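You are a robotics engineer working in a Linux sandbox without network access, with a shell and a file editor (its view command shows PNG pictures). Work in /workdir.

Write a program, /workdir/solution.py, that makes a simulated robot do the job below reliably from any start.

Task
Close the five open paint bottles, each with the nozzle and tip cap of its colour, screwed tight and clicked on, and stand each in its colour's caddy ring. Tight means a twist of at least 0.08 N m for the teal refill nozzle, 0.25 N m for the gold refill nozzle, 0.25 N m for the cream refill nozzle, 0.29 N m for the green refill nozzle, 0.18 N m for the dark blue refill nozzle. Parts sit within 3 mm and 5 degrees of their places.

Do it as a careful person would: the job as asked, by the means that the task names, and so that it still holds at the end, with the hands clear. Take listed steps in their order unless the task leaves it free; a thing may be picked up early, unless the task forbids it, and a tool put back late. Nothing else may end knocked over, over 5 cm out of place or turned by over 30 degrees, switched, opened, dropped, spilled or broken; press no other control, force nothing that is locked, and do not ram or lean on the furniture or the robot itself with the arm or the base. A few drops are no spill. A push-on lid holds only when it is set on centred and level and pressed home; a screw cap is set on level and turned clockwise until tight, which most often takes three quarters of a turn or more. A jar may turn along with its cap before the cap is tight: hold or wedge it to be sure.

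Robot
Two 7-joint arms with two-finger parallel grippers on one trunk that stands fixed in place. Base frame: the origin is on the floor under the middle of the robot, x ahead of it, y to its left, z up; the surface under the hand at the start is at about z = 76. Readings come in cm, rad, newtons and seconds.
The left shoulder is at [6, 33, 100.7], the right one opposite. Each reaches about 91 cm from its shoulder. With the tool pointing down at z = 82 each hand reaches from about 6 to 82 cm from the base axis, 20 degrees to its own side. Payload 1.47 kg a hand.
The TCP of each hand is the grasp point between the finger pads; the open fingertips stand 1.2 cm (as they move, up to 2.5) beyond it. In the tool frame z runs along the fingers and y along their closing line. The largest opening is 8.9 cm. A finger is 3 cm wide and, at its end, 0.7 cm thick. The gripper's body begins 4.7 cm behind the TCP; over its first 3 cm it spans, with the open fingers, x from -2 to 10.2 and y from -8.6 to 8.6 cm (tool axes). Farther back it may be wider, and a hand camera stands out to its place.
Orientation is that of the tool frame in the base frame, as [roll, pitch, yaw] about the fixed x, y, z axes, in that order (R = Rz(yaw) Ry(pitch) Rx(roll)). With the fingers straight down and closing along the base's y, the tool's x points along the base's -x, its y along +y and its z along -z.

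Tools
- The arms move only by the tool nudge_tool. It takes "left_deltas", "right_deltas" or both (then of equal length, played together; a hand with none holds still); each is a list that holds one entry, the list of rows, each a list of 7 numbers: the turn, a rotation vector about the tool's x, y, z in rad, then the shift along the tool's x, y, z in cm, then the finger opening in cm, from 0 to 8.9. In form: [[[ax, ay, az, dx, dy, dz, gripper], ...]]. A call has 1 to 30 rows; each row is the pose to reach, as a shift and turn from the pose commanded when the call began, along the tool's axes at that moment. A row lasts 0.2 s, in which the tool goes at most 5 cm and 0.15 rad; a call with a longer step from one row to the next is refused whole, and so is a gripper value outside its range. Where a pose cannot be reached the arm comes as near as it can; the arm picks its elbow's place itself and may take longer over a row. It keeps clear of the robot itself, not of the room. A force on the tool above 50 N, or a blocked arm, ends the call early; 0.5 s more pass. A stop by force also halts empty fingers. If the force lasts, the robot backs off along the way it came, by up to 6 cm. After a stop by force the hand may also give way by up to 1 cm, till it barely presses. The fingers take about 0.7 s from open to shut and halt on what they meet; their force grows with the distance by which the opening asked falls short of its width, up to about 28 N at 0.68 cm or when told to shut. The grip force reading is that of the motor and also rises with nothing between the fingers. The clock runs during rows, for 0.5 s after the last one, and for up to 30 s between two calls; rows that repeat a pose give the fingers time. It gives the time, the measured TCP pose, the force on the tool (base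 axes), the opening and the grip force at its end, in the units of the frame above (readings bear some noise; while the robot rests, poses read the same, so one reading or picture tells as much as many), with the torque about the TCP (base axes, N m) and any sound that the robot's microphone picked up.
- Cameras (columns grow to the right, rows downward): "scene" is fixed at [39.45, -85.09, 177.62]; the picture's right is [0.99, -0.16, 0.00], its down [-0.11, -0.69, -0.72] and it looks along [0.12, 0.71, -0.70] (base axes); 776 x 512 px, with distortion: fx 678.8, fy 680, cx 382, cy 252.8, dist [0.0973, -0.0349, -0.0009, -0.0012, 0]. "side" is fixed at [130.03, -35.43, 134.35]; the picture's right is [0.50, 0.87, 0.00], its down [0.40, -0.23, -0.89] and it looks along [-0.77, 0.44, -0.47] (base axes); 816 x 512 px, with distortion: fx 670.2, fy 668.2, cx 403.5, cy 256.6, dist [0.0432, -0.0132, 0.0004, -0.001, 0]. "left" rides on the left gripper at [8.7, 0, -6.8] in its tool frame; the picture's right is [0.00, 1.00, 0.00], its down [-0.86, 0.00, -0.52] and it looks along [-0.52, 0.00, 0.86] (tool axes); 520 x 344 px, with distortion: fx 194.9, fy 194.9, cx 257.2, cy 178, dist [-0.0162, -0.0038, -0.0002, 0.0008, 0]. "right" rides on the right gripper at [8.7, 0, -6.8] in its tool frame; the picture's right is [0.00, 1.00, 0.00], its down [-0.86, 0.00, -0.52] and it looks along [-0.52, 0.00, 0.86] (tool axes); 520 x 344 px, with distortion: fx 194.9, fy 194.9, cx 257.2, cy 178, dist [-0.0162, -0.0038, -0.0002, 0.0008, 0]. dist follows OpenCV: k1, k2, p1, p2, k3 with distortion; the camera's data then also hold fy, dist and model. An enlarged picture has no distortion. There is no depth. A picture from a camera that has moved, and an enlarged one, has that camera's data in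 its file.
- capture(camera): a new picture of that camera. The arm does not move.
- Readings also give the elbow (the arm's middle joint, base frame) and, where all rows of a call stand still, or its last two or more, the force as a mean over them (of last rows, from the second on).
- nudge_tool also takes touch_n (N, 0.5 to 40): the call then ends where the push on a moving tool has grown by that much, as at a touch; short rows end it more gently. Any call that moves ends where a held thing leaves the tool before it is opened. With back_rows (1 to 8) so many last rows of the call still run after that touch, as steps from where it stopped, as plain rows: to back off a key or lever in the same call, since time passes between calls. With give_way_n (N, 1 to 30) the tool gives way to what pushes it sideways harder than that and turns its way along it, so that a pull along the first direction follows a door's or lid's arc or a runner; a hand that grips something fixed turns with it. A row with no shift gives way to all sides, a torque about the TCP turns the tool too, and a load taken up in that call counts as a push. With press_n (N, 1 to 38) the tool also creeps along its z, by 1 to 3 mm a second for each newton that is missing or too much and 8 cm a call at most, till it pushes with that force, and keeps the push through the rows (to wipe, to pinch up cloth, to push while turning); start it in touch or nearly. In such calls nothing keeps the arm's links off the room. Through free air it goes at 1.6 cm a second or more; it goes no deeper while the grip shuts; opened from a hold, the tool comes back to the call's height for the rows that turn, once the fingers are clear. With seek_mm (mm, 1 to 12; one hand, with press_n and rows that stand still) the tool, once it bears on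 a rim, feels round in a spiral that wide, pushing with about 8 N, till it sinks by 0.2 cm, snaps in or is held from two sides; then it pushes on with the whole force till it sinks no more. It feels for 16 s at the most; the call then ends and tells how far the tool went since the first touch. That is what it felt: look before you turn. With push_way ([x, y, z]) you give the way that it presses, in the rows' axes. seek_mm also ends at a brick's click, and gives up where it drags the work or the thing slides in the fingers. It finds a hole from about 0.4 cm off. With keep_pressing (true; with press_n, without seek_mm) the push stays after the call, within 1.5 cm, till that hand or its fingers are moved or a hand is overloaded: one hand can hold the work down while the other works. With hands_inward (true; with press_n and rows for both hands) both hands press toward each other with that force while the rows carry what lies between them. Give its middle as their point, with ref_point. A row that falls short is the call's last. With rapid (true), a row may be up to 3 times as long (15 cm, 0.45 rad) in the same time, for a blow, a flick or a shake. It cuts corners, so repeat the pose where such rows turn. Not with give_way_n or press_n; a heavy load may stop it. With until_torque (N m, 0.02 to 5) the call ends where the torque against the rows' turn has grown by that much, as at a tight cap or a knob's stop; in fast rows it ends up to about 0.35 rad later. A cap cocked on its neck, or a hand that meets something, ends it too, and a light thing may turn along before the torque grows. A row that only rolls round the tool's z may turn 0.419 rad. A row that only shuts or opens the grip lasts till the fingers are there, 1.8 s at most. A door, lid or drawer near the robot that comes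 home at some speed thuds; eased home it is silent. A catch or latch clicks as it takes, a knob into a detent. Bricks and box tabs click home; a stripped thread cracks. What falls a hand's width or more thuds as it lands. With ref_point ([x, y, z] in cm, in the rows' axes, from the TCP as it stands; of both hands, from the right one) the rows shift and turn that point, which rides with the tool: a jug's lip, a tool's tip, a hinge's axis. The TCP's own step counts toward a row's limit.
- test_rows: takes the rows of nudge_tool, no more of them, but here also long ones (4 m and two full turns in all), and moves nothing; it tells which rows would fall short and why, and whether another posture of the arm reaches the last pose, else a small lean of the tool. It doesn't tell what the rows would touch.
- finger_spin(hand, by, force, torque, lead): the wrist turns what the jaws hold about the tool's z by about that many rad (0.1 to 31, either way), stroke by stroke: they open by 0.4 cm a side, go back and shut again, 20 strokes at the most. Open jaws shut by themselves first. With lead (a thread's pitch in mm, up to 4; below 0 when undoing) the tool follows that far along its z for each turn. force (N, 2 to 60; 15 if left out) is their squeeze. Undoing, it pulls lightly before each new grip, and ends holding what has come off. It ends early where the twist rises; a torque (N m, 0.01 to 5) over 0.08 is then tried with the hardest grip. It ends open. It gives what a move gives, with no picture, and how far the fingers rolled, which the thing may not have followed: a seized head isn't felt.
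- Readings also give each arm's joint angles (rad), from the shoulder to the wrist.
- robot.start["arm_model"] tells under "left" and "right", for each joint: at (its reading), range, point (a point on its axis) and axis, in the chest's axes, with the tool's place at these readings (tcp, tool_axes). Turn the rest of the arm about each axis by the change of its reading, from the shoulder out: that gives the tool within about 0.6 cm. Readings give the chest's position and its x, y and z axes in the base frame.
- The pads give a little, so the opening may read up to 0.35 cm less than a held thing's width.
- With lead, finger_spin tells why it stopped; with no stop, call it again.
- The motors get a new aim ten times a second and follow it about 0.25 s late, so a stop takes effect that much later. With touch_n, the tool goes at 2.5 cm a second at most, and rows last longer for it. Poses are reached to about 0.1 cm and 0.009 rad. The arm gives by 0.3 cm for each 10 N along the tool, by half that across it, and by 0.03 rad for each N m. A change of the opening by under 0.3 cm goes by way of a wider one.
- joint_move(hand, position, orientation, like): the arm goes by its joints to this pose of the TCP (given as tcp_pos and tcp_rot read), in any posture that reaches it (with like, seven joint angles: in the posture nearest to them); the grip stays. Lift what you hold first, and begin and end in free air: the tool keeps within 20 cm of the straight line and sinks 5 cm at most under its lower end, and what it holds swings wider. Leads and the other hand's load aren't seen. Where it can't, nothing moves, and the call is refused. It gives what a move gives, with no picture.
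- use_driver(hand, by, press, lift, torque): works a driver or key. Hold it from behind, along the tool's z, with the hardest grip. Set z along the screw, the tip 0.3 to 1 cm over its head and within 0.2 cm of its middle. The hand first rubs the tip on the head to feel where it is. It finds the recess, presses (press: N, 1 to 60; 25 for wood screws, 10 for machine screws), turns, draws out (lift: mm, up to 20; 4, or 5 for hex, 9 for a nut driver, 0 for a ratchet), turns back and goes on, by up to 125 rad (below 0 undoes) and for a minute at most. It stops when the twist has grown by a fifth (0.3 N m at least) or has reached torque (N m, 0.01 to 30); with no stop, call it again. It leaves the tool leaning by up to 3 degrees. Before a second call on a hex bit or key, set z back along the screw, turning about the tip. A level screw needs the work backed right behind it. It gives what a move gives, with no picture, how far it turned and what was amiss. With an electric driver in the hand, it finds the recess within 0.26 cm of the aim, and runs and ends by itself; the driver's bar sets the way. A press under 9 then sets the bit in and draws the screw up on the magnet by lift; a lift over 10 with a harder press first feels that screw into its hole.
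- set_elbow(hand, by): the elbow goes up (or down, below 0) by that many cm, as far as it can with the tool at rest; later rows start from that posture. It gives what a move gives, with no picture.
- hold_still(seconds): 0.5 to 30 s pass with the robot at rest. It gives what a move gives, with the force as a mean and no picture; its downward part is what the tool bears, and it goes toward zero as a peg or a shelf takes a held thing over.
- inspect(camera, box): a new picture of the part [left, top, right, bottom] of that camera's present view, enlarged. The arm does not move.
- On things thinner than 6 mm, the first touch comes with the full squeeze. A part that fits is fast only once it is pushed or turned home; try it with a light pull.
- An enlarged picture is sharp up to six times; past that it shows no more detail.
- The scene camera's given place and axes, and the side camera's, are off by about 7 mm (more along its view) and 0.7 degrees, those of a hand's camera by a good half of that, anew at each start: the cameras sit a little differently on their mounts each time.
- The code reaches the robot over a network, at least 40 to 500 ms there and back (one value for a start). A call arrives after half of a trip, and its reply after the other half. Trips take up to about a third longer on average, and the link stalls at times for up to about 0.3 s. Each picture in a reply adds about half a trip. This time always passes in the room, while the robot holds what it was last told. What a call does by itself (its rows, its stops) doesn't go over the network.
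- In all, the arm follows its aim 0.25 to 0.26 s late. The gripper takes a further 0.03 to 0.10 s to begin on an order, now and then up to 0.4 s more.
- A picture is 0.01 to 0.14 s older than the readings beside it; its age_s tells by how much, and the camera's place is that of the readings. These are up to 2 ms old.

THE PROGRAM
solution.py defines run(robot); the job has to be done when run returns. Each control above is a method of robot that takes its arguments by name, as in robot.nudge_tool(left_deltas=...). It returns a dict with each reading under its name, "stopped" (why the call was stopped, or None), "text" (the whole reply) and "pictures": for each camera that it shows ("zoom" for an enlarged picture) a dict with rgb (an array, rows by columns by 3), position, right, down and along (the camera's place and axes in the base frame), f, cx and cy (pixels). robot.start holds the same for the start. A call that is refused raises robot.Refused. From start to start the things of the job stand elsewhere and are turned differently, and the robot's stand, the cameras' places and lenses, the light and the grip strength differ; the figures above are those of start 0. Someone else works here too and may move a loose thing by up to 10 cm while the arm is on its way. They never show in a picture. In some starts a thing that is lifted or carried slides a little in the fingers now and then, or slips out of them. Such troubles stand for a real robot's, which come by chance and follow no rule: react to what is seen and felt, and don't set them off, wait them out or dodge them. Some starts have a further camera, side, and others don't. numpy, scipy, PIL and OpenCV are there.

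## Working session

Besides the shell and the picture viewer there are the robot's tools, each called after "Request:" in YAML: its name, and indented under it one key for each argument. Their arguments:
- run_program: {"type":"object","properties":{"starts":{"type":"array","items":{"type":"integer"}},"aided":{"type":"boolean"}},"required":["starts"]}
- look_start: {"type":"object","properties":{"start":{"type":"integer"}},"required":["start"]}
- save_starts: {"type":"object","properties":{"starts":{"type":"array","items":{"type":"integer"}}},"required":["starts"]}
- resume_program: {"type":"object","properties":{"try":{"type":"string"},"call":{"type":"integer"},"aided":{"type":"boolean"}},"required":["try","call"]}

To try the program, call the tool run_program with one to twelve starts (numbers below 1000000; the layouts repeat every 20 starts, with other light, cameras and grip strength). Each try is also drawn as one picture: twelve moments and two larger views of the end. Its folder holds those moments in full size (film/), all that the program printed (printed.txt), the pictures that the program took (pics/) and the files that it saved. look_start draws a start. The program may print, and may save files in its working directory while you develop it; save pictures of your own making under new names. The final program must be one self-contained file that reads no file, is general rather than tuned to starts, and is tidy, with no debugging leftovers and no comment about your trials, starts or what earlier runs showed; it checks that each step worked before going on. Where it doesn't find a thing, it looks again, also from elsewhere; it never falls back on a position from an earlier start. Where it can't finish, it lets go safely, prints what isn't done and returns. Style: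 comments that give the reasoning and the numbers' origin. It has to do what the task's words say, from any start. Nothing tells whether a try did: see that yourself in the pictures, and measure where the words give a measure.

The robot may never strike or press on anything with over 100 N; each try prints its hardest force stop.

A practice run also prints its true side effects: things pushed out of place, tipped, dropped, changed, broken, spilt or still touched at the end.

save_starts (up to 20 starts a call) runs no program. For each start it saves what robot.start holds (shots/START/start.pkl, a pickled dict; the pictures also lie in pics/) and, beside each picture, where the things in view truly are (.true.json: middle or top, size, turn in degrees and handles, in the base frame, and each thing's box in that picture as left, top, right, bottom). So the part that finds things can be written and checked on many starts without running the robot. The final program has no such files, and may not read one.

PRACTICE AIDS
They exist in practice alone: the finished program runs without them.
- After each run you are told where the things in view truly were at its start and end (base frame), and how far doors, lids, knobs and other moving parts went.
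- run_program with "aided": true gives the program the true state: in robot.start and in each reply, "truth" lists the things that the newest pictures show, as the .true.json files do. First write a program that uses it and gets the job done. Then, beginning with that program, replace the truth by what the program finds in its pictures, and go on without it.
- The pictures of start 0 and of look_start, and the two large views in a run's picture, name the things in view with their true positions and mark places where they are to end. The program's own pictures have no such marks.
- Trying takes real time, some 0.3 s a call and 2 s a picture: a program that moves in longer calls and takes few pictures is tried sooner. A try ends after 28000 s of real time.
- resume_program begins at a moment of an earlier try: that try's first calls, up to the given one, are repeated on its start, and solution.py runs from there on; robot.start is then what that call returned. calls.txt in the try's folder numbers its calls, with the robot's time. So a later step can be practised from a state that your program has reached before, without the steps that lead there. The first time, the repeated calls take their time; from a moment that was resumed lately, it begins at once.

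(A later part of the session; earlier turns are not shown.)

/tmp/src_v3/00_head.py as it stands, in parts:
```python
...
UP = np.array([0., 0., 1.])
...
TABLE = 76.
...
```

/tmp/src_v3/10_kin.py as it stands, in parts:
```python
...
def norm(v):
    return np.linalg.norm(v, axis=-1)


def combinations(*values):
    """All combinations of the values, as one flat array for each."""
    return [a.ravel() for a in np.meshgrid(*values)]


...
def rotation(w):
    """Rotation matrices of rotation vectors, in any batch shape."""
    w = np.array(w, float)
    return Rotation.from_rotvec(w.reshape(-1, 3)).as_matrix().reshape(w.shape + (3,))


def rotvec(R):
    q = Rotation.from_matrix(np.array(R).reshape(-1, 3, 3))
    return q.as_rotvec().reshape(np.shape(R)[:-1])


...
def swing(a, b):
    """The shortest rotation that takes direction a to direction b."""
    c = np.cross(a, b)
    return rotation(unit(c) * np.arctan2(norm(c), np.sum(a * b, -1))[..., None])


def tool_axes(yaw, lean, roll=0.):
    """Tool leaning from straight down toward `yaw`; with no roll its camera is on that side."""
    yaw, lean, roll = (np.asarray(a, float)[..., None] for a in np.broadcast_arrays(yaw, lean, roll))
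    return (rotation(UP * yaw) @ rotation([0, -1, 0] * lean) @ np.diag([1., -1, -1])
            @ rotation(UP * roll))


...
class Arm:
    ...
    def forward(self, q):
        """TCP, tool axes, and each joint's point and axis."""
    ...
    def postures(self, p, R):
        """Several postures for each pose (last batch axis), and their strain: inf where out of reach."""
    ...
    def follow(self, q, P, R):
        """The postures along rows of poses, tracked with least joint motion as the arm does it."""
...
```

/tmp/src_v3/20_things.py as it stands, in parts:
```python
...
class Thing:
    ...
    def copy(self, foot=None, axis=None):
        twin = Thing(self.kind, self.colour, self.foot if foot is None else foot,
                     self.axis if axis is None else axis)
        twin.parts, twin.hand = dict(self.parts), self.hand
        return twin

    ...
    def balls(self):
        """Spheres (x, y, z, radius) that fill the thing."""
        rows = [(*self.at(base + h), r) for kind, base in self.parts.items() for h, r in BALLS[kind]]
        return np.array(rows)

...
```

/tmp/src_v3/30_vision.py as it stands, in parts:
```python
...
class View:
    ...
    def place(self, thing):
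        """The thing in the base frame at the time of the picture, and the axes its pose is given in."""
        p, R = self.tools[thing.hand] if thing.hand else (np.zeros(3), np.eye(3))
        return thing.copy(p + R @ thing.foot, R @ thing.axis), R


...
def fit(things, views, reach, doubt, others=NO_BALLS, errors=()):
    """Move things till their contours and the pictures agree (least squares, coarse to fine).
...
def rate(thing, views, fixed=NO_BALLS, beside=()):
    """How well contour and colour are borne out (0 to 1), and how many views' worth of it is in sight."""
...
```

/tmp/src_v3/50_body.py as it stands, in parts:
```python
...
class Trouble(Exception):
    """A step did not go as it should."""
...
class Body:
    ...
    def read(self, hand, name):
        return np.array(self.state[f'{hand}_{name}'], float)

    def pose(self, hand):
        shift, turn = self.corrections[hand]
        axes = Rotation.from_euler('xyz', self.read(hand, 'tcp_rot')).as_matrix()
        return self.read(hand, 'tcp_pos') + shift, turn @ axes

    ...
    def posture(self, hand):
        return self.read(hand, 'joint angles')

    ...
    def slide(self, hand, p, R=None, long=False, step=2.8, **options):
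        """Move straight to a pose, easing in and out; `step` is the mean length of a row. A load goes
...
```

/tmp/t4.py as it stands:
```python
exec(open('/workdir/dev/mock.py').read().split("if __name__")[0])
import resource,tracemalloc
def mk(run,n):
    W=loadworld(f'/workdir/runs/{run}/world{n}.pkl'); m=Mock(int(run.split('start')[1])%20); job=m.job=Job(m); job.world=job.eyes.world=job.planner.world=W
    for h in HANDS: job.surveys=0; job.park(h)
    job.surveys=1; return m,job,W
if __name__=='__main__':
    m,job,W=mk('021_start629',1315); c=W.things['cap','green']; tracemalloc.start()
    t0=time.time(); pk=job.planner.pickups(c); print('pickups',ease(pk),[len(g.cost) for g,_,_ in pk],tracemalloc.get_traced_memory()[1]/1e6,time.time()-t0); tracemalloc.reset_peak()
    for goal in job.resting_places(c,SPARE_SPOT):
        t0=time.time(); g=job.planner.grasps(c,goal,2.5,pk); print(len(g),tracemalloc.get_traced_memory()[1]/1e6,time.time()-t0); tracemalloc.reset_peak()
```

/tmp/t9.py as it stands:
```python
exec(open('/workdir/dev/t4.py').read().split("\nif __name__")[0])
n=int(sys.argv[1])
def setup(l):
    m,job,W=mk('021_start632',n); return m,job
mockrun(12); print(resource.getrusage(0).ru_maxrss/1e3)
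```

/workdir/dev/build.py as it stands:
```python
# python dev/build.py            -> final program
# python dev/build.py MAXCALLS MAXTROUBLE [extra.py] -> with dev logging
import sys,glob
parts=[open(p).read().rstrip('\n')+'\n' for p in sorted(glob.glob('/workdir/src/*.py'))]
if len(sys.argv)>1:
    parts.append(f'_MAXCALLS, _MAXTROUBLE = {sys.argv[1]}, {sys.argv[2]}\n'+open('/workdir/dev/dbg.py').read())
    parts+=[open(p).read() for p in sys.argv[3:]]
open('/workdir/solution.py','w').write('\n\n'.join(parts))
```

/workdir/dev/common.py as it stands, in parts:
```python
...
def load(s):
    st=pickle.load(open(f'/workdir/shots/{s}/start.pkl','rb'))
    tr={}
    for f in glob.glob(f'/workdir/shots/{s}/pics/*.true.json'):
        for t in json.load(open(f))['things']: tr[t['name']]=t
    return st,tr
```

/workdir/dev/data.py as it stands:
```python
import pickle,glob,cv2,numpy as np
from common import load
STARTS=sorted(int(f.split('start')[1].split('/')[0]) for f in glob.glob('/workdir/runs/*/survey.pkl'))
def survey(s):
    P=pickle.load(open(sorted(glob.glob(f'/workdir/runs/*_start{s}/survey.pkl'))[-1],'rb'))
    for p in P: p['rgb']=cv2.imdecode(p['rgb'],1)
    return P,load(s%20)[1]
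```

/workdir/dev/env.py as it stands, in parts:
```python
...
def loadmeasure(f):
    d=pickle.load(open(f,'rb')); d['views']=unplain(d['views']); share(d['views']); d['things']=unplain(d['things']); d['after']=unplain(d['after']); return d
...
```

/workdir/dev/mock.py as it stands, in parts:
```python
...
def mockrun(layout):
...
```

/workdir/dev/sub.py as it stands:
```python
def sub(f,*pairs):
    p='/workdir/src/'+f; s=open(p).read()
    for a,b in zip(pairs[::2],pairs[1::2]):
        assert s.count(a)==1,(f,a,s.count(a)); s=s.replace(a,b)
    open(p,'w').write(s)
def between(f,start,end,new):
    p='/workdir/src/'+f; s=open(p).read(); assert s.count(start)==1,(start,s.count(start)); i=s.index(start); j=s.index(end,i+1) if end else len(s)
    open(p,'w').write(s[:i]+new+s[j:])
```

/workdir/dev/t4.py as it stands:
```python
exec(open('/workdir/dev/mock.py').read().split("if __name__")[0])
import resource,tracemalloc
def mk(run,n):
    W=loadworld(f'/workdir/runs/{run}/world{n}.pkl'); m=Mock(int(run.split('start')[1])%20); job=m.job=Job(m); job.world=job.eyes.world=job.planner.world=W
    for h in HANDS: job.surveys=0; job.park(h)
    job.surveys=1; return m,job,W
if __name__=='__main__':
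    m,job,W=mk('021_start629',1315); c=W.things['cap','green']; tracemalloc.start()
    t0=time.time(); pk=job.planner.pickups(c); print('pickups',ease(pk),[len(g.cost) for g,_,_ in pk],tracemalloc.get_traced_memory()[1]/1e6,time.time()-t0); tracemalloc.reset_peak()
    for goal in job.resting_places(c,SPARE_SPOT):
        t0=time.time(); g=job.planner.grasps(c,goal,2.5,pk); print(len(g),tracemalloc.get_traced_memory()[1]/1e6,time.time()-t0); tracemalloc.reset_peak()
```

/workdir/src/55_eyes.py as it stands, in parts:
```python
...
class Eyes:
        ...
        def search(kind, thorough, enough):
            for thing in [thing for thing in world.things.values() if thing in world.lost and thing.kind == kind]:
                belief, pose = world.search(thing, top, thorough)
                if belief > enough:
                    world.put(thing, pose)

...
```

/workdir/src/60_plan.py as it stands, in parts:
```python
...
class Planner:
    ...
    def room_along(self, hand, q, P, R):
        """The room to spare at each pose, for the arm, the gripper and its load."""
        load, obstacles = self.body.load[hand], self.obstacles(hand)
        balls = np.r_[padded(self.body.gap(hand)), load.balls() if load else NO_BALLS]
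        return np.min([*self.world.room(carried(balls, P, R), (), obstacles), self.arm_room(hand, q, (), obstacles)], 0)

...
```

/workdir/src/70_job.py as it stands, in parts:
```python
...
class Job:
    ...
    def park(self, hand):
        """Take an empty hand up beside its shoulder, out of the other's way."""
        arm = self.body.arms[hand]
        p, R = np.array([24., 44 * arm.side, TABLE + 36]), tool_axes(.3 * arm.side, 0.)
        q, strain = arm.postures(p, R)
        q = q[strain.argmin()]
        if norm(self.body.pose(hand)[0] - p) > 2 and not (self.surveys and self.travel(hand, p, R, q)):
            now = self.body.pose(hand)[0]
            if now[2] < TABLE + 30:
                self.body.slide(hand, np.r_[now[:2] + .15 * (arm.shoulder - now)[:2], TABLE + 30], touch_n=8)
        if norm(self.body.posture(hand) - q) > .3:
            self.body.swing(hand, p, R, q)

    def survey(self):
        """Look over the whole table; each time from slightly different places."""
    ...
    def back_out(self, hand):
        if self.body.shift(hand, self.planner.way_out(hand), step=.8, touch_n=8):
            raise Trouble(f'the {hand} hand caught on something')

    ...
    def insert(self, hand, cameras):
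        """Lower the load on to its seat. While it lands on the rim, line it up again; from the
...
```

```bash
cd /workdir && export OMP_NUM_THREADS=1 OPENBLAS_NUM_THREADS=1 && (TB=1 timeout 550 python /tmp/t9.py 976 > /tmp/o0 2>&1 & TB=1 timeout 550 python dev/mock2.py 12 2 3 > /tmp/o1 2>&1; wait); cat /tmp/o0 /tmp/o1; cat src/10_kin.py
```

```text
  grBv:r c1.2 lean-30 dip30 h8.4 #0 @[ 64. -11.]
  daBv:r c0.7 lean-30 dip30 h8.4 #0 @[ 64. -17.]
  crNv:r c4.9 lean156 dip45 h-1.4 #0 @[ 75. -12.]cream: the right arm fell short.
   TB ['work', 'do', 'fit_on', 'shift', 'shift', 'shift', 'park', 'slide', 'rows']
While clearing up, the right arm fell short.
  grBv:l c1.0 lean-30 dip30 h8.4 #9 @[51. 11.]
 NOWATCH  daBv:r c0.9 lean-30 dip30 h8.4 #2 @[49. -3.]
  crNv:r c4.6 lean-90 dip21 h1.3 #0 @[ 50. -24.]  crBv:r c3.1 lean-68 dip68 h8.4 #0 @[69. 24.]  crCv:r c3.8 lean-45 dip45 h3.7 #0 @[ 56. -38.]  crBv:l c2.4 lean15 dip15 h14.2 #0 @[69. 24.]
layout 12 done [np.True_, np.True_, np.True_, np.True_, np.True_] calls 215 sim t 550 loaded swings 11 cpu 30
396.752
layout 12 done [np.True_, np.True_, np.True_, np.True_, np.True_] calls 506 sim t 1293 loaded swings 0 cpu 41 ['ip39 h-1.5 #0 @[ 75. -11.]While clearing up, the right arm fell short.']
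   bottle: path 210 mean h 5.1 max h 8 off mat 0 high&edge 0 min x 46 mat x 38
   nozzle: path 345 mean h 8.6 max h 14 off mat 8 high&edge 21 min x 34 mat x 38
   cap: path 213 mean h 10.7 max h 17 off mat 0 high&edge 18 min x 38 mat x 38
layout 2 done [np.True_, np.True_, np.True_, np.True_, np.True_] calls 556 sim t 1353 loaded swings 0 cpu 41 []
   bottle: path 252 mean h 4.5 max h 8 off mat 9 high&edge 26 min x 41 mat x 38
   nozzle: path 225 mean h 9.3 max h 14 off mat 11 high&edge 4 min x 41 mat x 38
   cap: path 204 mean h 11.0 max h 17 off mat 11 high&edge 10 min x 41 mat x 38
layout 3 done [np.True_, np.True_, np.True_, np.True_, np.True_] calls 540 sim t 1320 loaded swings 0 cpu 43 []
   bottle: path 192 mean h 4.6 max h 8 off mat 0 high&edge 0 min x 45 mat x 43
   nozzle: path 246 mean h 9.7 max h 15 off mat 3 high&edge 14 min x 40 mat x 43
   cap: path 175 mean h 11.4 max h 17 off mat 0 high&edge 3 min x 47 mat x 43
# ---------------------------------------------------------------- geometry


def unit(v):
    v = np.asarray(v, float)
    return v / np.maximum(np.linalg.norm(v, axis=-1, keepdims=True), 1e-9)


def norm(v):
    return np.linalg.norm(v, axis=-1)


def combinations(*values):
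    """All combinations of the values, as one flat array for each."""
    return [a.ravel() for a in np.meshgrid(*values)]


def apply(R, v):
    return (R @ np.asarray(v, float)[..., None])[..., 0]


def inverse(R):
    return np.swapaxes(R, -1, -2)


def rotation(w):
    """Rotation matrices of rotation vectors, in any batch shape."""
    w = np.array(w, float)
    return Rotation.from_rotvec(w.reshape(-1, 3)).as_matrix().reshape(w.shape + (3,))


def rotvec(R):
    q = Rotation.from_matrix(np.array(R).reshape(-1, 3, 3))
    return q.as_rotvec().reshape(np.shape(R)[:-1])


def euler(R):
    """Roll, pitch and yaw; yaw comes last, from what is left, so that it is right at any pitch."""
    roll, pitch = np.arctan2(R[2, 1], R[2, 2]), np.arcsin(np.clip(-R[2, 0], -1, 1))
    rest = R @ (rotation([0, pitch, 0]) @ rotation([roll, 0, 0])).T
    return np.array([roll, pitch, np.arctan2(rest[1, 0], rest[0, 0])])


def heading(yaw):
    return np.stack([np.cos(yaw), np.sin(yaw), 0 * yaw], -1)


def swing(a, b):
    """The shortest rotation that takes direction a to direction b."""
    c = np.cross(a, b)
    return rotation(unit(c) * np.arctan2(norm(c), np.sum(a * b, -1))[..., None])


def tool_axes(yaw, lean, roll=0.):
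    """Tool leaning from straight down toward `yaw`; with no roll its camera is on that side."""
    yaw, lean, roll = (np.asarray(a, float)[..., None] for a in np.broadcast_arrays(yaw, lean, roll))
    return (rotation(UP * yaw) @ rotation([0, -1, 0] * lean) @ np.diag([1., -1, -1])
            @ rotation(UP * roll))


def frame(axis, side):
    """Axes whose z is `axis` and whose y is nearest to `side`."""
    x = unit(np.cross(side, axis))
    return np.stack([x, np.cross(axis, x), axis], -1)


def between(p0, R0, p1, R1, s, axis=UP, long=False):
    """Poses at the fractions s of a straight move; s becomes the last batch axis. `axis`, in the tool
    frame, swings the shortest way while the tool rolls about it, the long way round if asked."""
    s = np.asarray(s)[:, None]
    tilt = swing(apply(R0, axis), apply(R1, axis))
    roll = rotvec(inverse(tilt @ R0) @ R1) @ axis
    roll = (roll - 2 * np.pi * np.sign(roll) * long)[..., None, None]
    return (p0[..., None, :] + s * (p1 - p0)[..., None, :],
            rotation(s * rotvec(tilt)[..., None, :]) @ R0[..., None, :, :] @ rotation(s * roll * axis))


class Arm:
    """Kinematics of one arm, from the model that the robot gives; works on batches."""

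    def __init__(self, start, hand):
        model = start['arm_model'][hand]
        chest, origin = np.array(start['chest axes']).T, np.array(start['chest position'])
        self.side = 1 if hand == 'left' else -1
        self.at, self.range = np.array(model['at']), np.array(model['range'])
        self.points = np.array(model['point']) @ chest.T + origin
        self.axes = unit(np.array(model['axis']) @ chest.T)
        self.tcp = chest @ model['tcp'] + origin
        self.tool = Rotation.from_matrix(chest @ np.array(model['tool_axes']).T).as_matrix()
        self.skew = np.cross(np.eye(3), self.axes[:, None, :])
        self.shoulder = self.points[0]

    def forward(self, q):
        """TCP, tool axes, and each joint's point and axis."""
        q = np.asarray(q, float)
        R, t = np.broadcast_to(np.eye(3), q.shape[:-1] + (3, 3)), np.zeros(q.shape[:-1] + (3,))
        points, axes = [], []
        for i, K in enumerate(self.skew):
            points.append(R @ self.points[i] + t)
            axes.append(R @ self.axes[i])
            a = (q[..., i] - self.at[i])[..., None, None]
            R = R @ (np.eye(3) + np.sin(a) * K + (1 - np.cos(a)) * (K @ K))
            t = points[-1] - R @ self.points[i]
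        return R @ self.tcp + t, R @ self.tool, np.stack(points, -2), np.stack(axes, -2)

    def _step(self, q, p, R, drift=0.):
        """One least-motion step toward a pose (30 cm count as one radian), and the error before it."""
        tcp, now, points, axes = self.forward(q)
        turn = .5 * np.cross(inverse(now), inverse(R)).sum(-2)
        J = inverse(np.concatenate([np.cross(axes, tcp[..., None, :] - points) / 30, axes], -1))
        error = np.concatenate([(p - tcp) / 30, turn], -1)
        drift = drift + 0 * q
        wanted = (error - apply(J, drift))[..., None]
        dq = drift + (inverse(J) @ np.linalg.solve(J @ inverse(J) + 1e-3 * np.eye(6), wanted))[..., 0]
        dq *= np.minimum(1, .5 / (np.abs(dq).max(-1, keepdims=True) + 1e-9))
        flipped = np.sum(now * R, (-1, -2)) < 0
        return np.clip(q + dq, self.range[:, 0] + .04, self.range[:, 1] - .04), norm(error) + flipped

    def strain(self, q):
        """How awkward a posture is: joints near their ends, the elbow low, inward or stretched."""
        elbow = self.forward(q)[2][..., 3, :] - self.shoulder
        spare = np.minimum(q - self.range[:, 0], self.range[:, 1] - q)
        return (20 * (np.maximum(.4 - spare, 0) ** 2).sum(-1) + np.maximum(14 - elbow[..., 2], 0) / 8
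                + np.maximum(-self.side * elbow[..., 1] - 6, 0) / 15 + self.stretch(q))

    @staticmethod
    def stretch(q):
        """The cost of a straight elbow: under 0.5 rad the arm can hardly reach any farther."""
        return np.interp(q[..., 3], [0, .6, .8], [10, .4, 0])

    def postures(self, p, R):
        """Several postures for each pose (last batch axis), and their strain: inf where out of reach."""
        p, R = p[..., None, :], R[..., None, :, :]
        # One seed for each family of postures: elbow up, elbow out, wrist turned either way, wrist bent back.
        seeds = np.array([[0, .1, 0, 1.7, 0, 1.3, 0], [-.7, .4, .8, 1.8, -.5, 1.2, 0],
                          [-.7, .5, .8, 2.1, -1.7, 1., 0], [.5, .4, -.6, 2.1, 1.7, 1., 0],
                          [0, .3, 0, 1.9, 0, -.3, 0]]) + 0 * p[..., :1]
        out = p - self.shoulder
        seeds[..., 0] -= self.side * np.arctan2(out[..., 1], out[..., 0])
        rest = inverse(self.forward(seeds)[1]) @ R
        seeds[..., 6] = -self.side * np.arctan2(rest[..., 1, 0] - rest[..., 0, 1], rest[..., 0, 0] + rest[..., 1, 1])
        q = seeds = np.clip(seeds, self.range[:, 0] + .4, self.range[:, 1] - .4)
        for i in range(20):
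            q, error = self._step(q, p, R, .15 * (seeds - q) * (i < 13))
        # An error of 0.004 is 1.2 mm, about as near as the arm gets to any pose.
        return q, np.where(error < .004, self.strain(q), np.inf)

    def follow(self, q, P, R):
        """The postures along rows of poses, tracked with least joint motion as the arm does it."""
        path, ok = [], True
        for k in range(P.shape[-2]):
            for _ in range(4):
                q, error = self._step(q, P[..., k, :], R[..., k, :, :])
            path.append(q)
            ok = ok & (error < .006)
        return np.stack(path, -2), ok
```

```bash
cd /workdir && export OMP_NUM_THREADS=1 OPENBLAS_NUM_THREADS=1 && cat > /tmp/t9c.py <<'EOF'
exec(open('/workdir/dev/t4.py').read().split("\nif __name__")[0])
n=int(sys.argv[1])
def setup(l):
    m,job,W=mk('021_start632',n)
    ot=job.travel
    def travel(hand,p,R,q,*a,**k):
        r=ot(hand,p,R,q,*a,**k)
        if not r and abs(p[0]-24)<.1:
            P,A=job.body.pose(hand); print('\nNOPARK',hand,P,A[:,2],A[:,0],job.body.posture(hand),job.planner.room_along(hand,job.body.posture(hand)[None],P[None],A[None]))
        return r
    job.travel=travel; print(m.arms['right'].range.T)
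    return m,job
mockrun(12)
EOF
(timeout 550 python /tmp/t9c.py 976 > /tmp/o0 2>&1 & timeout 550 python /tmp/t9c.py 83 > /tmp/o1 2>&1; wait); cat /tmp/o0 /tmp/o1
```

```text
[[-3.05 -2.02 -3.05 -0.05 -3.05 -1.66 -3.05]
 [ 3.05  2.06  3.05  3.16  3.05  3.11  3.05]]
  grBv:r c1.2 lean-30 dip30 h8.4 #0 @[ 64. -11.]
  daBv:r c0.7 lean-30 dip30 h8.4 #0 @[ 64. -17.]
  crNv:r c4.9 lean156 dip45 h-1.4 #0 @[ 75. -12.]
NOPARK right [ 45.02 -25.59  84.13] [ 0.69  0.16 -0.71] [0.69 0.16 0.71] [-1.89  0.33  1.9   2.68 -2.73  0.22  2.38] [2.36]
cream: the right arm fell short.

NOPARK right [ 41.92 -26.22  92.89] [ 0.69  0.16 -0.71] [0.69 0.16 0.71] [-2.97  0.48  2.84  2.76 -2.19 -0.16  1.87] [3.2]
While clearing up, the right arm fell short.
  grBv:l c1.0 lean-30 dip30 h8.4 #9 @[51. 11.]
 NOWATCH  daBv:r c0.9 lean-30 dip30 h8.4 #2 @[49. -3.]
  crNv:r c4.6 lean-90 dip21 h1.3 #0 @[ 50. -24.]  crBv:r c3.1 lean-68 dip68 h8.4 #0 @[69. 24.]  crCv:r c3.8 lean-45 dip45 h3.7 #0 @[ 56. -38.]  crBv:l c2.4 lean15 dip15 h14.2 #0 @[69. 24.]
layout 12 done [np.True_, np.True_, np.True_, np.True_, np.True_] calls 215 sim t 550 loaded swings 11 cpu 28
[[-3.05 -2.02 -3.05 -0.05 -3.05 -1.66 -3.05]
 [ 3.05  2.06  3.05  3.16  3.05  3.11  3.05]]
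  teNv:r c3.0 lean-45 dip45 h3.1 #0 @[ 34. -34.]  teBv:r c2.0 lean-68 dip68 h8.4 #0 @[56. 26.]  teCv:l c1.8 lean0 dip0 h3.3 #0 @[49. -3.]  teBv:l c0.9 lean-30 dip30 h8.4 #0 @[56. 26.]
  daNv:r c1.6 lean0 dip0 h2.7 #0 @[ 51. -17.]  daBv:r c1.5 lean-68 dip68 h8.4 #1 @[56. -7.]  daCv:r c1.9 lean0 dip0 h3.3 #0 @[ 38. -29.]  crNv:r c4.8 lean150 dip39 h-1.5 #0 @[ 75. -11.]  daBv:r c0.7 lean-30 dip30 h8.4 #0 @[56. -7.]
  grNv:r c2.9 lean-45 dip45 h3.1 #0 @[ 49. -39.]  grBv:r c1.9 lean-68 dip68 h8.4 #0 @[48. 30.]  grCv:l c1.9 lean0 dip0 h3.3 #0 @[57.  1.]  grBv:l c1.3 lean-30 dip30 h8.4 #0 @[48. 30.]
  crNv:r c4.4 lean-90 dip21 h1.4 #0 @[ 50. -24.]  crBv:r c3.0 lean-68 dip68 h8.4 #0 @[69. 24.]  crCv:r c3.5 lean-45 dip45 h3.7 #0 @[ 56. -38.]  crBv:l c1.6 lean-30 dip30 h8.4 #0 @[69. 24.]
  goBv:l c0.6 lean0 dip0 h7.9 #0 @[65. 31.]  goNv:r c1.9 lean0 dip0 h2.7 #0 @[ 65. -33.]  goBv:r c1.5 lean-68 dip68 h8.4 #0 @[51. 13.]  goCv:l c1.6 lean0 dip0 h3.3 #0 @[44.  6.]  goBv:r c1.9 lean15 dip15 h14.2 #0 @[51. 13.]
layout 12 done [np.True_, np.True_, np.True_, np.True_, np.True_] calls 503 sim t 1248 loaded swings 0 cpu 40
```

```bash
cd /workdir && export OMP_NUM_THREADS=1 OPENBLAS_NUM_THREADS=1 && cat > /tmp/ed13.py <<'EOF'
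import sys; sys.path.insert(0,'/workdir/dev')
from sub import *
sub('70_job.py',
'''            now = self.body.pose(hand)[0]
            if now[2] < TABLE + 30:
                self.body.slide(hand, np.r_[now[:2] + .15 * (arm.shoulder - now)[:2], TABLE + 30], touch_n=8)
''','''            if self.body.pose(hand)[0][2] < TABLE + 29:
                self.body.slide(hand, *self.planner.way_up(hand), touch_n=8)
''')
s=open('/workdir/src/60_plan.py').read().rstrip('\n')+'''

    def way_up(self, hand):
        """A pose 30 cm over the table that the hand can go straight to, with the most room on the way.
        A stretched arm has to draw in for that; a folded one has to turn the tool downward."""
        (p, R), arm = self.body.pose(hand), self.body.arms[hand]
        pull, turn = (a[:, None] for a in combinations([0, .15, .3], [0, .5, 1]))
        P = np.c_[p[:2] + pull * (arm.shoulder - p)[:2], TABLE + 30 + 0 * pull]
        axes = rotation(turn * rotvec(swing(R[:, 2], -UP))) @ R
        ways = between(p + 0 * P, R + 0 * axes, P, axes, np.linspace(0, 1, 13)[1:])
        path, reached = arm.follow(self.body.posture(hand) + 0 * pull, *ways)
        best = np.argmax(10 * reached + np.minimum(self.room_along(hand, path, *ways), 2).mean(1))
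        return P[best], axes[best]
'''
open('/workdir/src/60_plan.py','w').write(s)
EOF
python /tmp/ed13.py; (timeout 550 python /tmp/t9c.py 976 > /tmp/o0 2>&1 & timeout 550 python /tmp/t9c.py 632 > /tmp/o1 2>&1; wait); cat /tmp/o0 /tmp/o1
```

```text
[[-3.05 -2.02 -3.05 -0.05 -3.05 -1.66 -3.05]
 [ 3.05  2.06  3.05  3.16  3.05  3.11  3.05]]
  grBv:r c1.2 lean-30 dip30 h8.4 #0 @[ 64. -11.]
  daBv:r c0.7 lean-30 dip30 h8.4 #0 @[ 64. -17.]
  crNv:r c4.9 lean156 dip45 h-1.4 #0 @[ 75. -12.]
NOPARK right [ 45.02 -25.59  84.13] [ 0.69  0.16 -0.71] [0.69 0.16 0.71] [-1.89  0.33  1.9   2.68 -2.73  0.22  2.38] [2.36]
cream: the right arm fell short.

NOPARK right [ 43.56 -25.92  93.35] [ 0.69  0.16 -0.71] [0.69 0.16 0.71] [-2.95  0.42  2.83  2.71 -2.17 -0.16  1.86] [3.2]
While clearing up, the right arm fell short.
  grBv:l c1.0 lean-30 dip30 h8.4 #9 @[51. 11.]
 NOWATCH  daBv:r c0.9 lean-30 dip30 h8.4 #3 @[49. -3.]
  crNv:r c4.6 lean-90 dip21 h1.3 #0 @[ 50. -24.]  crBv:r c3.1 lean-68 dip68 h8.4 #0 @[69. 24.]  crCv:r c3.8 lean-45 dip45 h3.7 #0 @[ 56. -38.]  crBv:l c2.4 lean15 dip15 h14.2 #0 @[69. 24.]
layout 12 done [np.True_, np.True_, np.True_, np.True_, np.True_] calls 215 sim t 549 loaded swings 11 cpu 29
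[[-3.05 -2.02 -3.05 -0.05 -3.05 -1.66 -3.05]
 [ 3.05  2.06  3.05  3.16  3.05  3.11  3.05]]
  goNv:r c1.9 lean0 dip0 h2.7 #0 @[ 64. -33.]  goBv:r c1.5 lean-68 dip68 h8.4 #0 @[51. 13.]  goCv:l c1.6 lean0 dip0 h3.3 #0 @[44.  6.]  goBv:r c1.4 lean-30 dip30 h8.4 #0 @[51. 13.]
  daNv:r c1.7 lean0 dip0 h2.7 #0 @[ 46. -14.]  daBv:l c1.5 lean-68 dip68 h8.4 #0 @[56. -7.]  daCv:r c1.9 lean0 dip0 h3.3 #0 @[ 38. -29.]  daBv:r c1.0 lean-30 dip30 h8.4 #0 @[56. -7.]
  grBv:r c1.2 lean-30 dip30 h8.4 #0 @[ 64. -11.]
  daBv:r c0.7 lean-30 dip30 h8.4 #0 @[ 64. -17.]
  crNv:r c4.5 lean150 dip39 h-1.5 #0 @[ 75. -11.]
NOPARK right [ 48.16 -25.84  82.27] [ 0.62  0.11 -0.78] [0.77 0.13 0.63] [-0.89  0.11  0.99  2.48 -2.87  0.08  2.75] [2.16]
cream: the right arm fell short.

NOPARK right [ 47.92 -25.88  83.23] [ 0.62  0.11 -0.78] [0.77 0.13 0.63] [-0.95  0.06  1.07  2.47 -2.96  0.04  2.88] [2.89]
While clearing up, the right arm fell short.
  grBv:r c0.7 lean-30 dip30 h8.4 #0 @[51. 11.]
  daBv:r c0.8 lean-30 dip30 h8.4 #0 @[49. -3.]
  crNv:r c4.8 lean90 dip21 h0.8 #0 @[ 51. -25.]cream: there is no way to carry the cream nozzle on.
  crBv:l c1.0 lean0 dip0 h7.9 #0 @[69. 24.]  crNv:r c3.7 lean90 dip21 h1.4 #0 @[ 50. -28.]  crBv:l c1.8 lean-68 dip68 h8.4 #0 @[51. 11.]  crCv:r c2.1 lean15 dip15 h3.6 #0 @[ 56. -38.]  crBv:r c2.0 lean0 dip0 h13.8 #0 @[51. 11.]
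layout 12 done [np.True_, np.True_, np.True_, np.True_, np.True_] calls 420 sim t 1022 loaded swings 0 cpu 46
```

```bash
cd /workdir && export OMP_NUM_THREADS=1 OPENBLAS_NUM_THREADS=1 && cat > /tmp/t8b.py <<'EOF'
exec(open('/workdir/dev/env.py').read())
import re
def risen(d,lift):
    b=d['things'][1]; out=[]
    for up in (0,lift):
        pose=b.copy(b.foot+up*UP); n=d['things'][0].copy()
        for v in d['views']: v.stance.value=np.zeros(6)
        V=d['views'][:2]; others=np.r_[d['others'],V[0].place(n)[0].balls()]
        fit([pose],V,.35,[.3,.3,.1,.03,.03,.03],others); out.append(rate(pose,V,others)[0])
    return out
kind=sys.argv[1]
for run in sorted(glob.glob('/workdir/runs/02[01]_*')):
    L=open(f'{run}/log.txt').read().split('\n'); print(run[-3:],end=': ')
    for i,l in enumerate(L):
        if '> line_up' in l and kind in L[i+1] and 'bottle' in L[i+2]:
            M=int(re.search(r'M(\d+)',L[i+1])[1]); d=loadmeasure(f'{run}/m/{M:03d}.pkl'); r=risen(d,2.1)
            print('%.2f/%.2f%s'%(*r,'*' if r[1]>1.25*r[0]+.02 else ''),end=' ')
    print(flush=True)
EOF
(timeout 550 python /tmp/t8b.py nozzle > /tmp/o0 2>&1 & timeout 550 python /tmp/t8b.py cap > /tmp/o1 2>&1; wait); cat /tmp/o0 /tmp/o1
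```

```text
503: 0.38/0.15 0.44/0.20 0.41/0.15 0.27/0.10 0.32/0.08 
510: 0.45/0.20 0.31/0.10 0.48/0.21 0.46/0.15 0.41/0.06 
515: 0.47/0.20 0.60/0.25 0.62/0.10 0.48/0.11 0.54/0.21 
516: 0.54/0.15 0.37/0.10 0.46/0.18 0.63/0.11 0.52/0.25 
600: 0.52/0.18 0.49/0.15 0.27/0.09 0.41/0.15 0.36/0.15 
605: 0.48/0.25 0.34/0.17 0.58/0.24 0.55/0.22 0.57/0.22 0.57/0.24 0.57/0.26 0.56/0.19 0.54/0.22 0.46/0.27 0.41/0.12 
609: 0.54/0.18 0.46/0.21 0.43/0.19 0.20/0.20 0.30/0.19 
611: 0.38/0.13 0.50/0.17 0.67/0.14 0.50/0.22 0.36/0.11 
619: 0.55/0.14 0.57/0.17 0.41/0.15 0.41/0.08 0.56/0.16 
620: 0.50/0.20 0.63/0.16 0.26/0.08 0.56/0.33 0.42/0.13 
622: 0.54/0.12 0.55/0.22 0.51/0.13 0.40/0.13 0.57/0.17 
625: 0.44/0.19 0.28/0.26 0.56/0.22 0.28/0.08 0.38/0.17 0.14/0.32* 0.15/0.30* 0.19/0.32* 0.18/0.33* 0.18/0.29* 
626: 0.44/0.21 0.27/0.14 0.54/0.13 0.53/0.20 0.17/0.15 
629: 0.26/0.13 0.43/0.19 0.52/0.21 0.43/0.09 0.51/0.18 
631: 0.39/0.16 0.53/0.22 0.68/0.16 0.54/0.27 0.36/0.09 
632: 0.66/0.16 0.66/0.16 0.39/0.16 0.34/0.15 0.18/0.35* 
634: 0.37/0.15 0.40/0.15 0.37/0.11 0.44/0.34 0.52/0.25 
636: 0.54/0.25 0.56/0.15 0.31/0.13 0.22/0.16 0.35/0.17 
639: 0.60/0.16 0.52/0.21 0.50/0.22 0.29/0.12 0.45/0.13 
503: 0.54/0.08 0.47/0.06 0.39/0.04 0.61/0.11 0.43/0.05 
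510: 0.56/0.08 0.43/0.08 0.51/0.07 0.61/0.07 0.40/0.04 
515: 0.48/0.09 0.43/0.09 0.32/0.05 0.55/0.05 0.45/0.09 
516: 0.51/0.08 0.49/0.06 0.34/0.08 0.71/0.13 0.62/0.14 
600: 0.51/0.05 0.67/0.14 0.37/0.06 0.48/0.12 0.44/0.05 
605: 0.55/0.07 0.35/0.08 0.55/0.05 0.60/0.13 0.43/0.05 
609: 0.64/0.10 0.68/0.06 0.60/0.06 0.42/0.06 0.37/0.07 
611: 0.40/0.06 0.60/0.08 0.52/0.08 0.51/0.10 0.50/0.05 
619: 0.72/0.13 0.32/0.07 0.38/0.06 0.63/0.07 0.58/0.10 
620: 0.66/0.06 0.65/0.04 0.40/0.05 0.54/0.11 0.54/0.04 
622: 0.69/0.11 0.60/0.07 0.43/0.07 0.46/0.05 0.53/0.06 
625: 0.45/0.09 0.56/0.07 0.57/0.06 0.18/0.09 
626: 0.55/0.12 0.39/0.07 0.62/0.09 0.42/0.17 0.43/0.20 
629: 0.43/0.02 0.53/0.08 0.52/0.05 0.49/0.02 
631: 0.37/0.02 0.42/0.04 0.52/0.07 0.47/0.02 0.52/0.05 
632: 0.45/0.07 0.53/0.06 0.55/0.08 0.35/0.07 
634: 0.53/0.07 0.39/0.06 0.55/0.09 0.62/0.06 0.56/0.09 
636: 0.69/0.11 0.67/0.07 0.65/0.06 0.41/0.07 0.58/0.08 
639: 0.61/0.10 0.50/0.08 0.08/0.05 0.62/0.09 0.37/0.06 0.61/0.04 
```

```bash
cd /workdir && export OMP_NUM_THREADS=1 OPENBLAS_NUM_THREADS=1 && cat > /tmp/ed14.py <<'EOF'
import sys; sys.path.insert(0,'/workdir/dev')
from sub import *
between('60_plan.py','\n\n    def way_up(self, hand):',None,'\n')
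between('70_job.py','    def park(self, hand):','    def survey(self):','''    def park(self, hand):
        """Take an empty hand up beside its shoulder, out of the other's way. While no way there is
        known, it feels its way upward, 5 cm at a time, till it is above everything."""
        body, arm = self.body, self.body.arms[hand]
        p, R = np.array([24., 44 * arm.side, TABLE + 36]), tool_axes(.3 * arm.side, 0.)
        q, strain = arm.postures(p, R)
        q = q[strain.argmin()]
        for _ in range(7):
            there = norm(body.pose(hand)[0] - p) < 2 or self.surveys and self.travel(hand, p, R, q)
            if there or body.pose(hand)[0][2] > TABLE + 29:
                break
            if body.slide(hand, *arm.raised(body.posture(hand), 5), touch_n=8):
                self.back_out(hand)
        if norm(body.posture(hand) - q) > .3:
            body.swing(hand, p, R, q)

''')
s=open('/workdir/src/10_kin.py').read().rstrip('\n')+'''

    def raised(self, q, height):
        """The pose with the TCP so much higher that takes the least joint motion. The tool is free to
        turn, so even a stretched or a folded arm can get there."""
        for _ in range(5):
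            tcp, _, points, axes = self.forward(q)
            q = q + np.linalg.pinv(np.cross(axes, tcp - points).T) @ UP * height / 5
            q = np.clip(q, self.range[:, 0] + .1, self.range[:, 1] - .1)
        return self.forward(q)[:2]
'''
open('/workdir/src/10_kin.py','w').write(s)
EOF
python /tmp/ed14.py; (timeout 550 python /tmp/t9c.py 976 > /tmp/o0 2>&1 & timeout 550 python /tmp/t9c.py 632 > /tmp/o1 2>&1; wait); cat /tmp/o0 /tmp/o1; python - <<'EOF'
import pickle,glob
for s in range(20):
    d=pickle.load(open(f'/workdir/shots/{s}/start.pkl','rb')); print(d['left_tcp_pos'],d['right_tcp_pos'],end='; ')
EOF
```

```text
[[-3.05 -2.02 -3.05 -0.05 -3.05 -1.66 -3.05]
 [ 3.05  2.06  3.05  3.16  3.05  3.11  3.05]]
  grBv:r c1.2 lean-30 dip30 h8.4 #0 @[ 64. -11.]
  daBv:r c0.7 lean-30 dip30 h8.4 #0 @[ 64. -17.]
  crNv:r c4.9 lean156 dip45 h-1.4 #0 @[ 75. -12.]
NOPARK right [ 45.02 -25.59  84.13] [ 0.69  0.16 -0.71] [0.69 0.16 0.71] [-1.89  0.33  1.9   2.68 -2.73  0.22  2.38] [2.36]

NOPARK right [ 45.03 -25.72  89.31] [ 0.71  0.29 -0.64] [ 0.68 -0.05  0.73] [-2.04  0.56  1.94  2.67 -2.72  0.08  2.38] [3.2]
  crNv:r c5.2 lean-90 dip21 h1.4 #0 @[ 50. -24.]  crBv:r c4.2 lean-68 dip68 h8.4 #0 @[69. 24.]  crCv:r c3.5 lean-45 dip45 h3.7 #0 @[ 56. -38.]  crBv:l c2.1 lean15 dip15 h14.2 #0 @[69. 24.]
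  grBv:r c1.1 lean-30 dip30 h8.4 #0 @[51. 11.]
  daBv:r c0.8 lean-30 dip30 h8.4 #0 @[49. -3.]
layout 12 done [np.True_, np.True_, np.True_, np.True_, np.True_] calls 208 sim t 531 loaded swings 0 cpu 30
[[-3.05 -2.02 -3.05 -0.05 -3.05 -1.66 -3.05]
 [ 3.05  2.06  3.05  3.16  3.05  3.11  3.05]]
  goNv:r c1.9 lean0 dip0 h2.7 #0 @[ 64. -33.]  goBv:r c1.5 lean-68 dip68 h8.4 #0 @[51. 13.]  goCv:l c1.6 lean0 dip0 h3.3 #0 @[44.  6.]  goBv:r c1.4 lean-30 dip30 h8.4 #0 @[51. 13.]
  daNv:r c1.7 lean0 dip0 h2.7 #0 @[ 46. -14.]  daBv:l c1.5 lean-68 dip68 h8.4 #0 @[56. -7.]  daCv:r c1.9 lean0 dip0 h3.3 #0 @[ 38. -29.]  daBv:r c1.0 lean-30 dip30 h8.4 #0 @[56. -7.]
  grBv:r c1.2 lean-30 dip30 h8.4 #0 @[ 64. -11.]
  daBv:r c0.7 lean-30 dip30 h8.4 #0 @[ 64. -17.]
  crNv:r c4.5 lean150 dip39 h-1.5 #0 @[ 75. -11.]
NOPARK right [ 48.16 -25.84  82.27] [ 0.62  0.11 -0.78] [0.77 0.13 0.63] [-0.89  0.11  0.99  2.48 -2.87  0.08  2.75] [2.16]
  crNv:r c5.2 lean90 dip21 h0.8 #0 @[ 51. -25.]cream: there is no way to carry the cream nozzle on.
  grBv:r c0.7 lean-30 dip30 h8.4 #0 @[51. 11.]
  daBv:r c0.8 lean-30 dip30 h8.4 #0 @[49. -3.]
  crNv:r c4.7 lean90 dip21 h0.8 #0 @[ 51. -25.]cream: there is no way to carry the cream nozzle on.
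  crNv:r c5.0 lean-90 dip21 h1.4 #0 @[ 50. -28.]  crBv:r c3.3 lean-68 dip68 h8.4 #0 @[69. 24.]  crCv:r c4.3 lean-45 dip45 h4.1 #0 @[ 56. -38.]  crBv:l c2.4 lean-15 dip15 h14.2 #0 @[69. 24.]
layout 12 done [np.True_, np.True_, np.True_, np.True_, np.True_] calls 434 sim t 1056 loaded swings 0 cpu 48
[39.28, 24.5, 108.69] [37.16, -12.39, 110.85]; [43.02, 17.02, 107.11] [36.53, -14.15, 111.09]; [41.98, 19.47, 107.5] [43.46, -15.89, 101.47]; [40.34, 22.68, 103.19] [36.38, -14.55, 109.08]; [33.81, 19.74, 111.97] [38.5, -7.16, 108.06]; [42.64, 18.0, 107.67] [37.05, -12.67, 107.73]; [37.39, 11.64, 110.03] [42.87, -28.06, 106.93]; [43.78, 14.98, 103.87] [36.31, -14.66, 109.78]; [38.8, 5.39, 105.74] [37.99, -26.41, 111.1]; [43.28, 16.41, 105.18] [33.63, -20.06, 111.97]; [50.19, 8.31, 108.55] [41.99, -32.99, 106.45]; [38.9, 4.44, 107.87] [45.57, -34.88, 102.24]; [38.49, 7.15, 108.45] [41.99, -32.98, 106.64]; [41.47, 20.56, 103.69] [41.79, -19.9, 102.13]; [39.91, 23.44, 109.29] [37.09, -12.55, 109.24]; [43.44, 15.98, 106.56] [42.21, -18.96, 103.73]; [40.74, 21.97, 104.73] [37.41, -11.6, 109.38]; [42.04, 19.35, 105.57] [41.21, -21.06, 105.36]; [40.33, 22.68, 107.84] [37.23, -12.11, 108.23]; [49.01, 44.74, 109.48] [44.92, -11.11, 103.59]; 
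```

```bash
cd /workdir && export OMP_NUM_THREADS=1 OPENBLAS_NUM_THREADS=1 && python - <<'EOF'
import sys; sys.path.insert(0,'/workdir/dev')
from sub import *
sub('70_job.py','''                self.back_out(hand)
        if norm(body.posture(hand) - q) > .3:''','''                self.back_out(hand)
        else:
            raise Trouble(f'the {hand} hand cannot get clear')
        if norm(body.posture(hand) - q) > .3:''')
EOF
cat dev/x_walls.py; python dev/build.py; python dev/unused.py; (timeout 570 python dev/mock2.py 0 1 2 3 4 5 6 7 8 9 > /tmp/o0 2>&1 & timeout 570 python dev/mock2.py 10 11 12 13 14 15 16 17 18 19 > /tmp/o1 2>&1; wait); grep -h -v "^   " /tmp/o0 /tmp/o1 | sed 's/np.True_/T/g'
```

```text
# experiment: on some layouts first topple caps near steps and push them against these, then do the job
def _setup(job, cap, what, sgn, ang):
    W, body, P = job.world, job.body, job.planner
    box = getattr(W, what); a = box.axes[:, 0]; n = box.axes[:, 1] * np.sign(box.axes[0, 1]) * sgn
    pk = P.pickups(cap); best = None
    for al in (0, 6, -6, 10, -10, 14, -14, 20, -20)[:5 if what == 'strip' else 7 if what == 'base' else 9]:
        S = box.middle + n * box.half[1] + a * al; X = S + 3.5 * n; X[2] = W.support(X)
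        if min(o.distance(X + 2 * UP) - 4 * (o.height > 5) for o in W.loose([cap]) if o.kind != 'ring') < 3.5 or any(norm(X - U) < 6 for U in _USED): continue
        for f in (0, 180):
            d = np.cos(np.radians(ang + f)) * a + np.sin(np.radians(ang + f)) * n
            goal = cap.copy(X - 1.1 * d + 1.0 * UP, unit(d * np.sin(.9) + UP * np.cos(.9)))
            gs = P.grasps(cap, goal, 2.5, pk)
            if gs and (best is None or gs[0].cost < best[0][0].cost): best = gs, goal, S, X
    if not best: return _log('SETUP no grasp', cap)
    gs, goal, S, X = best; _USED.append(X)
    g = job.take(gs, cap); hand = g.hand; job.carry(hand, goal, 2.5, g.opening); job.lower(hand, 2.6, 3, .3); job.let_go(hand, g.opening); W.lost.add(cap); job.back_out(hand)
    job.eyes.look(hand); T = _S['truth'][cap.colour + ' tip cap']; C = np.array(T['centre']); _log('SETUP dropped', cap, T, 'dist', (C - S) @ n)
    if not 0 < (C - S) @ n < 9 or T['tilt'] < 45: return job.park(hand)
    body.fingers(hand, 0); z = W.support(X) + .2 + fingertip(0)
    Rs = np.array([tool_axes(np.arctan2(*(s * a)[1::-1]), 0.) for s in (1, -1)]); p = np.r_[(C + 2.6 * n)[:2], z]
    cost, q = P.reach(hand, np.array([p, p]), Rs, np.zeros(2))
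    for k in np.argsort(cost):
        if np.isfinite(cost[k]) and job.travel(hand, p + 5 * UP, Rs[k], q[k]):
            body.slide(hand, p, Rs[k], step=.6, touch_n=4)
            body.slide(hand, p - n * ((p - S) @ n - .75 - 2 * (1.1 * abs(np.sin(np.radians(ang))) + .61 * abs(np.cos(np.radians(ang))))), Rs[k], step=.12, touch_n=3)
            body.shift(hand, .5 * n); body.shift(hand, 6 * UP); break
    body.fingers(hand, 3); job.eyes.look(hand); T = _S['truth'][cap.colour + ' tip cap']; _log('SETUP pushed', cap, T, 'dist', (np.array(T['centre']) - S) @ n, 'step yaw', np.degrees(np.arctan2(a[1], a[0])))
    job.park(hand)
_work = Job.work; _USED = []
def _xwork(self):
    c = [t for t in self.body.state['truth'] if t['name'] == 'bottle caddy'][0]['centre']
    plan = _PLANS.get(tuple(round(x) for x in c[:2]) + tuple(round(x) for x in [t for t in self.body.state['truth'] if t['name'] == 'green refill bottle'][0]['centre'][:2]))
    _log('SETUP', plan)
    if plan:
        self.survey(); W = self.world
        caps = sorted((W.things['cap', c] for c in COLOURS if W.things['cap', c] not in W.lost), key=lambda t: ease(self.planner.pickups(t)))
        for cap, (what, sgn, ang) in zip(caps, plan):
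            try: _setup(self, cap, what, sgn, ang)
            except Trouble as e:
                _log('SETUP trouble', e); self.recover()
        _log('SETUP done')
    _work(self)
Job.work = _xwork
attrs never read set()
globals []
no docstring ['__init__', '__init__', '__init__', '__init__', '__init__', '__init__', '__init__']
layout 0 done [T, T, T, T, T] calls 518 sim t 1290 loaded swings 0 cpu 39 []
layout 1 done [T, T, T, T, T] calls 561 sim t 1371 loaded swings 0 cpu 47 ['0 h1.5 #0 @[64. 44.]gold: there is no way to carry the gold bottle on.']
layout 2 done [T, T, T, T, T] calls 556 sim t 1353 loaded swings 0 cpu 40 []
layout 3 done [T, T, T, T, T] calls 540 sim t 1319 loaded swings 0 cpu 46 []
layout 4 done [T, T, T, T, T] calls 557 sim t 1364 loaded swings 0 cpu 47 []
layout 5 done [T, T, T, T, T] calls 551 sim t 1316 loaded swings 0 cpu 45 []
layout 6 done [T, T, T, T, T] calls 507 sim t 1219 loaded swings 0 cpu 44 []
layout 7 done [T, T, T, T, T] calls 521 sim t 1263 loaded swings 4 cpu 46 []
layout 8 done [T, T, T, T, T] calls 513 sim t 1266 loaded swings 7 cpu 40 []
layout 9 done [T, T, T, T, T] calls 504 sim t 1249 loaded swings 0 cpu 43 []
layout 10 done [T, T, T, T, T] calls 515 sim t 1277 loaded swings 0 cpu 41 []
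layout 11 done [T, T, T, T, T] calls 487 sim t 1199 loaded swings 0 cpu 38 []
layout 12 done [T, T, T, T, T] calls 503 sim t 1284 loaded swings 0 cpu 37 []
layout 13 done [T, T, T, T, T] calls 569 sim t 1357 loaded swings 6 cpu 47 [' 56. -36.]dark blue: there is no way to carry the dark blue nozzle on.']
layout 14 done [T, T, T, T, T] calls 597 sim t 1429 loaded swings 10 cpu 47 ['h0.8 #0 @[ 67. -42.]gold: there is no way to carry the gold nozzle on.', 'h0.8 #0 @[ 56. -30.]gold: there is no way to carry the gold nozzle on.', 'h0.8 #0 @[ 56. -30.]gold: there is no way to carry the gold nozzle on.']
layout 15 done [T, T, T, T, T] calls 509 sim t 1251 loaded swings 4 cpu 42 []
layout 16 done [T, T, T, T, T] calls 579 sim t 1400 loaded swings 0 cpu 45 []
layout 17 done [T, T, T, T, T] calls 511 sim t 1255 loaded swings 4 cpu 41 []
layout 18 done [T, T, T, T, T] calls 538 sim t 1286 loaded swings 0 cpu 48 []
layout 19 done [T, T, T, T, T] calls 537 sim t 1283 loaded swings 0 cpu 45 []
```

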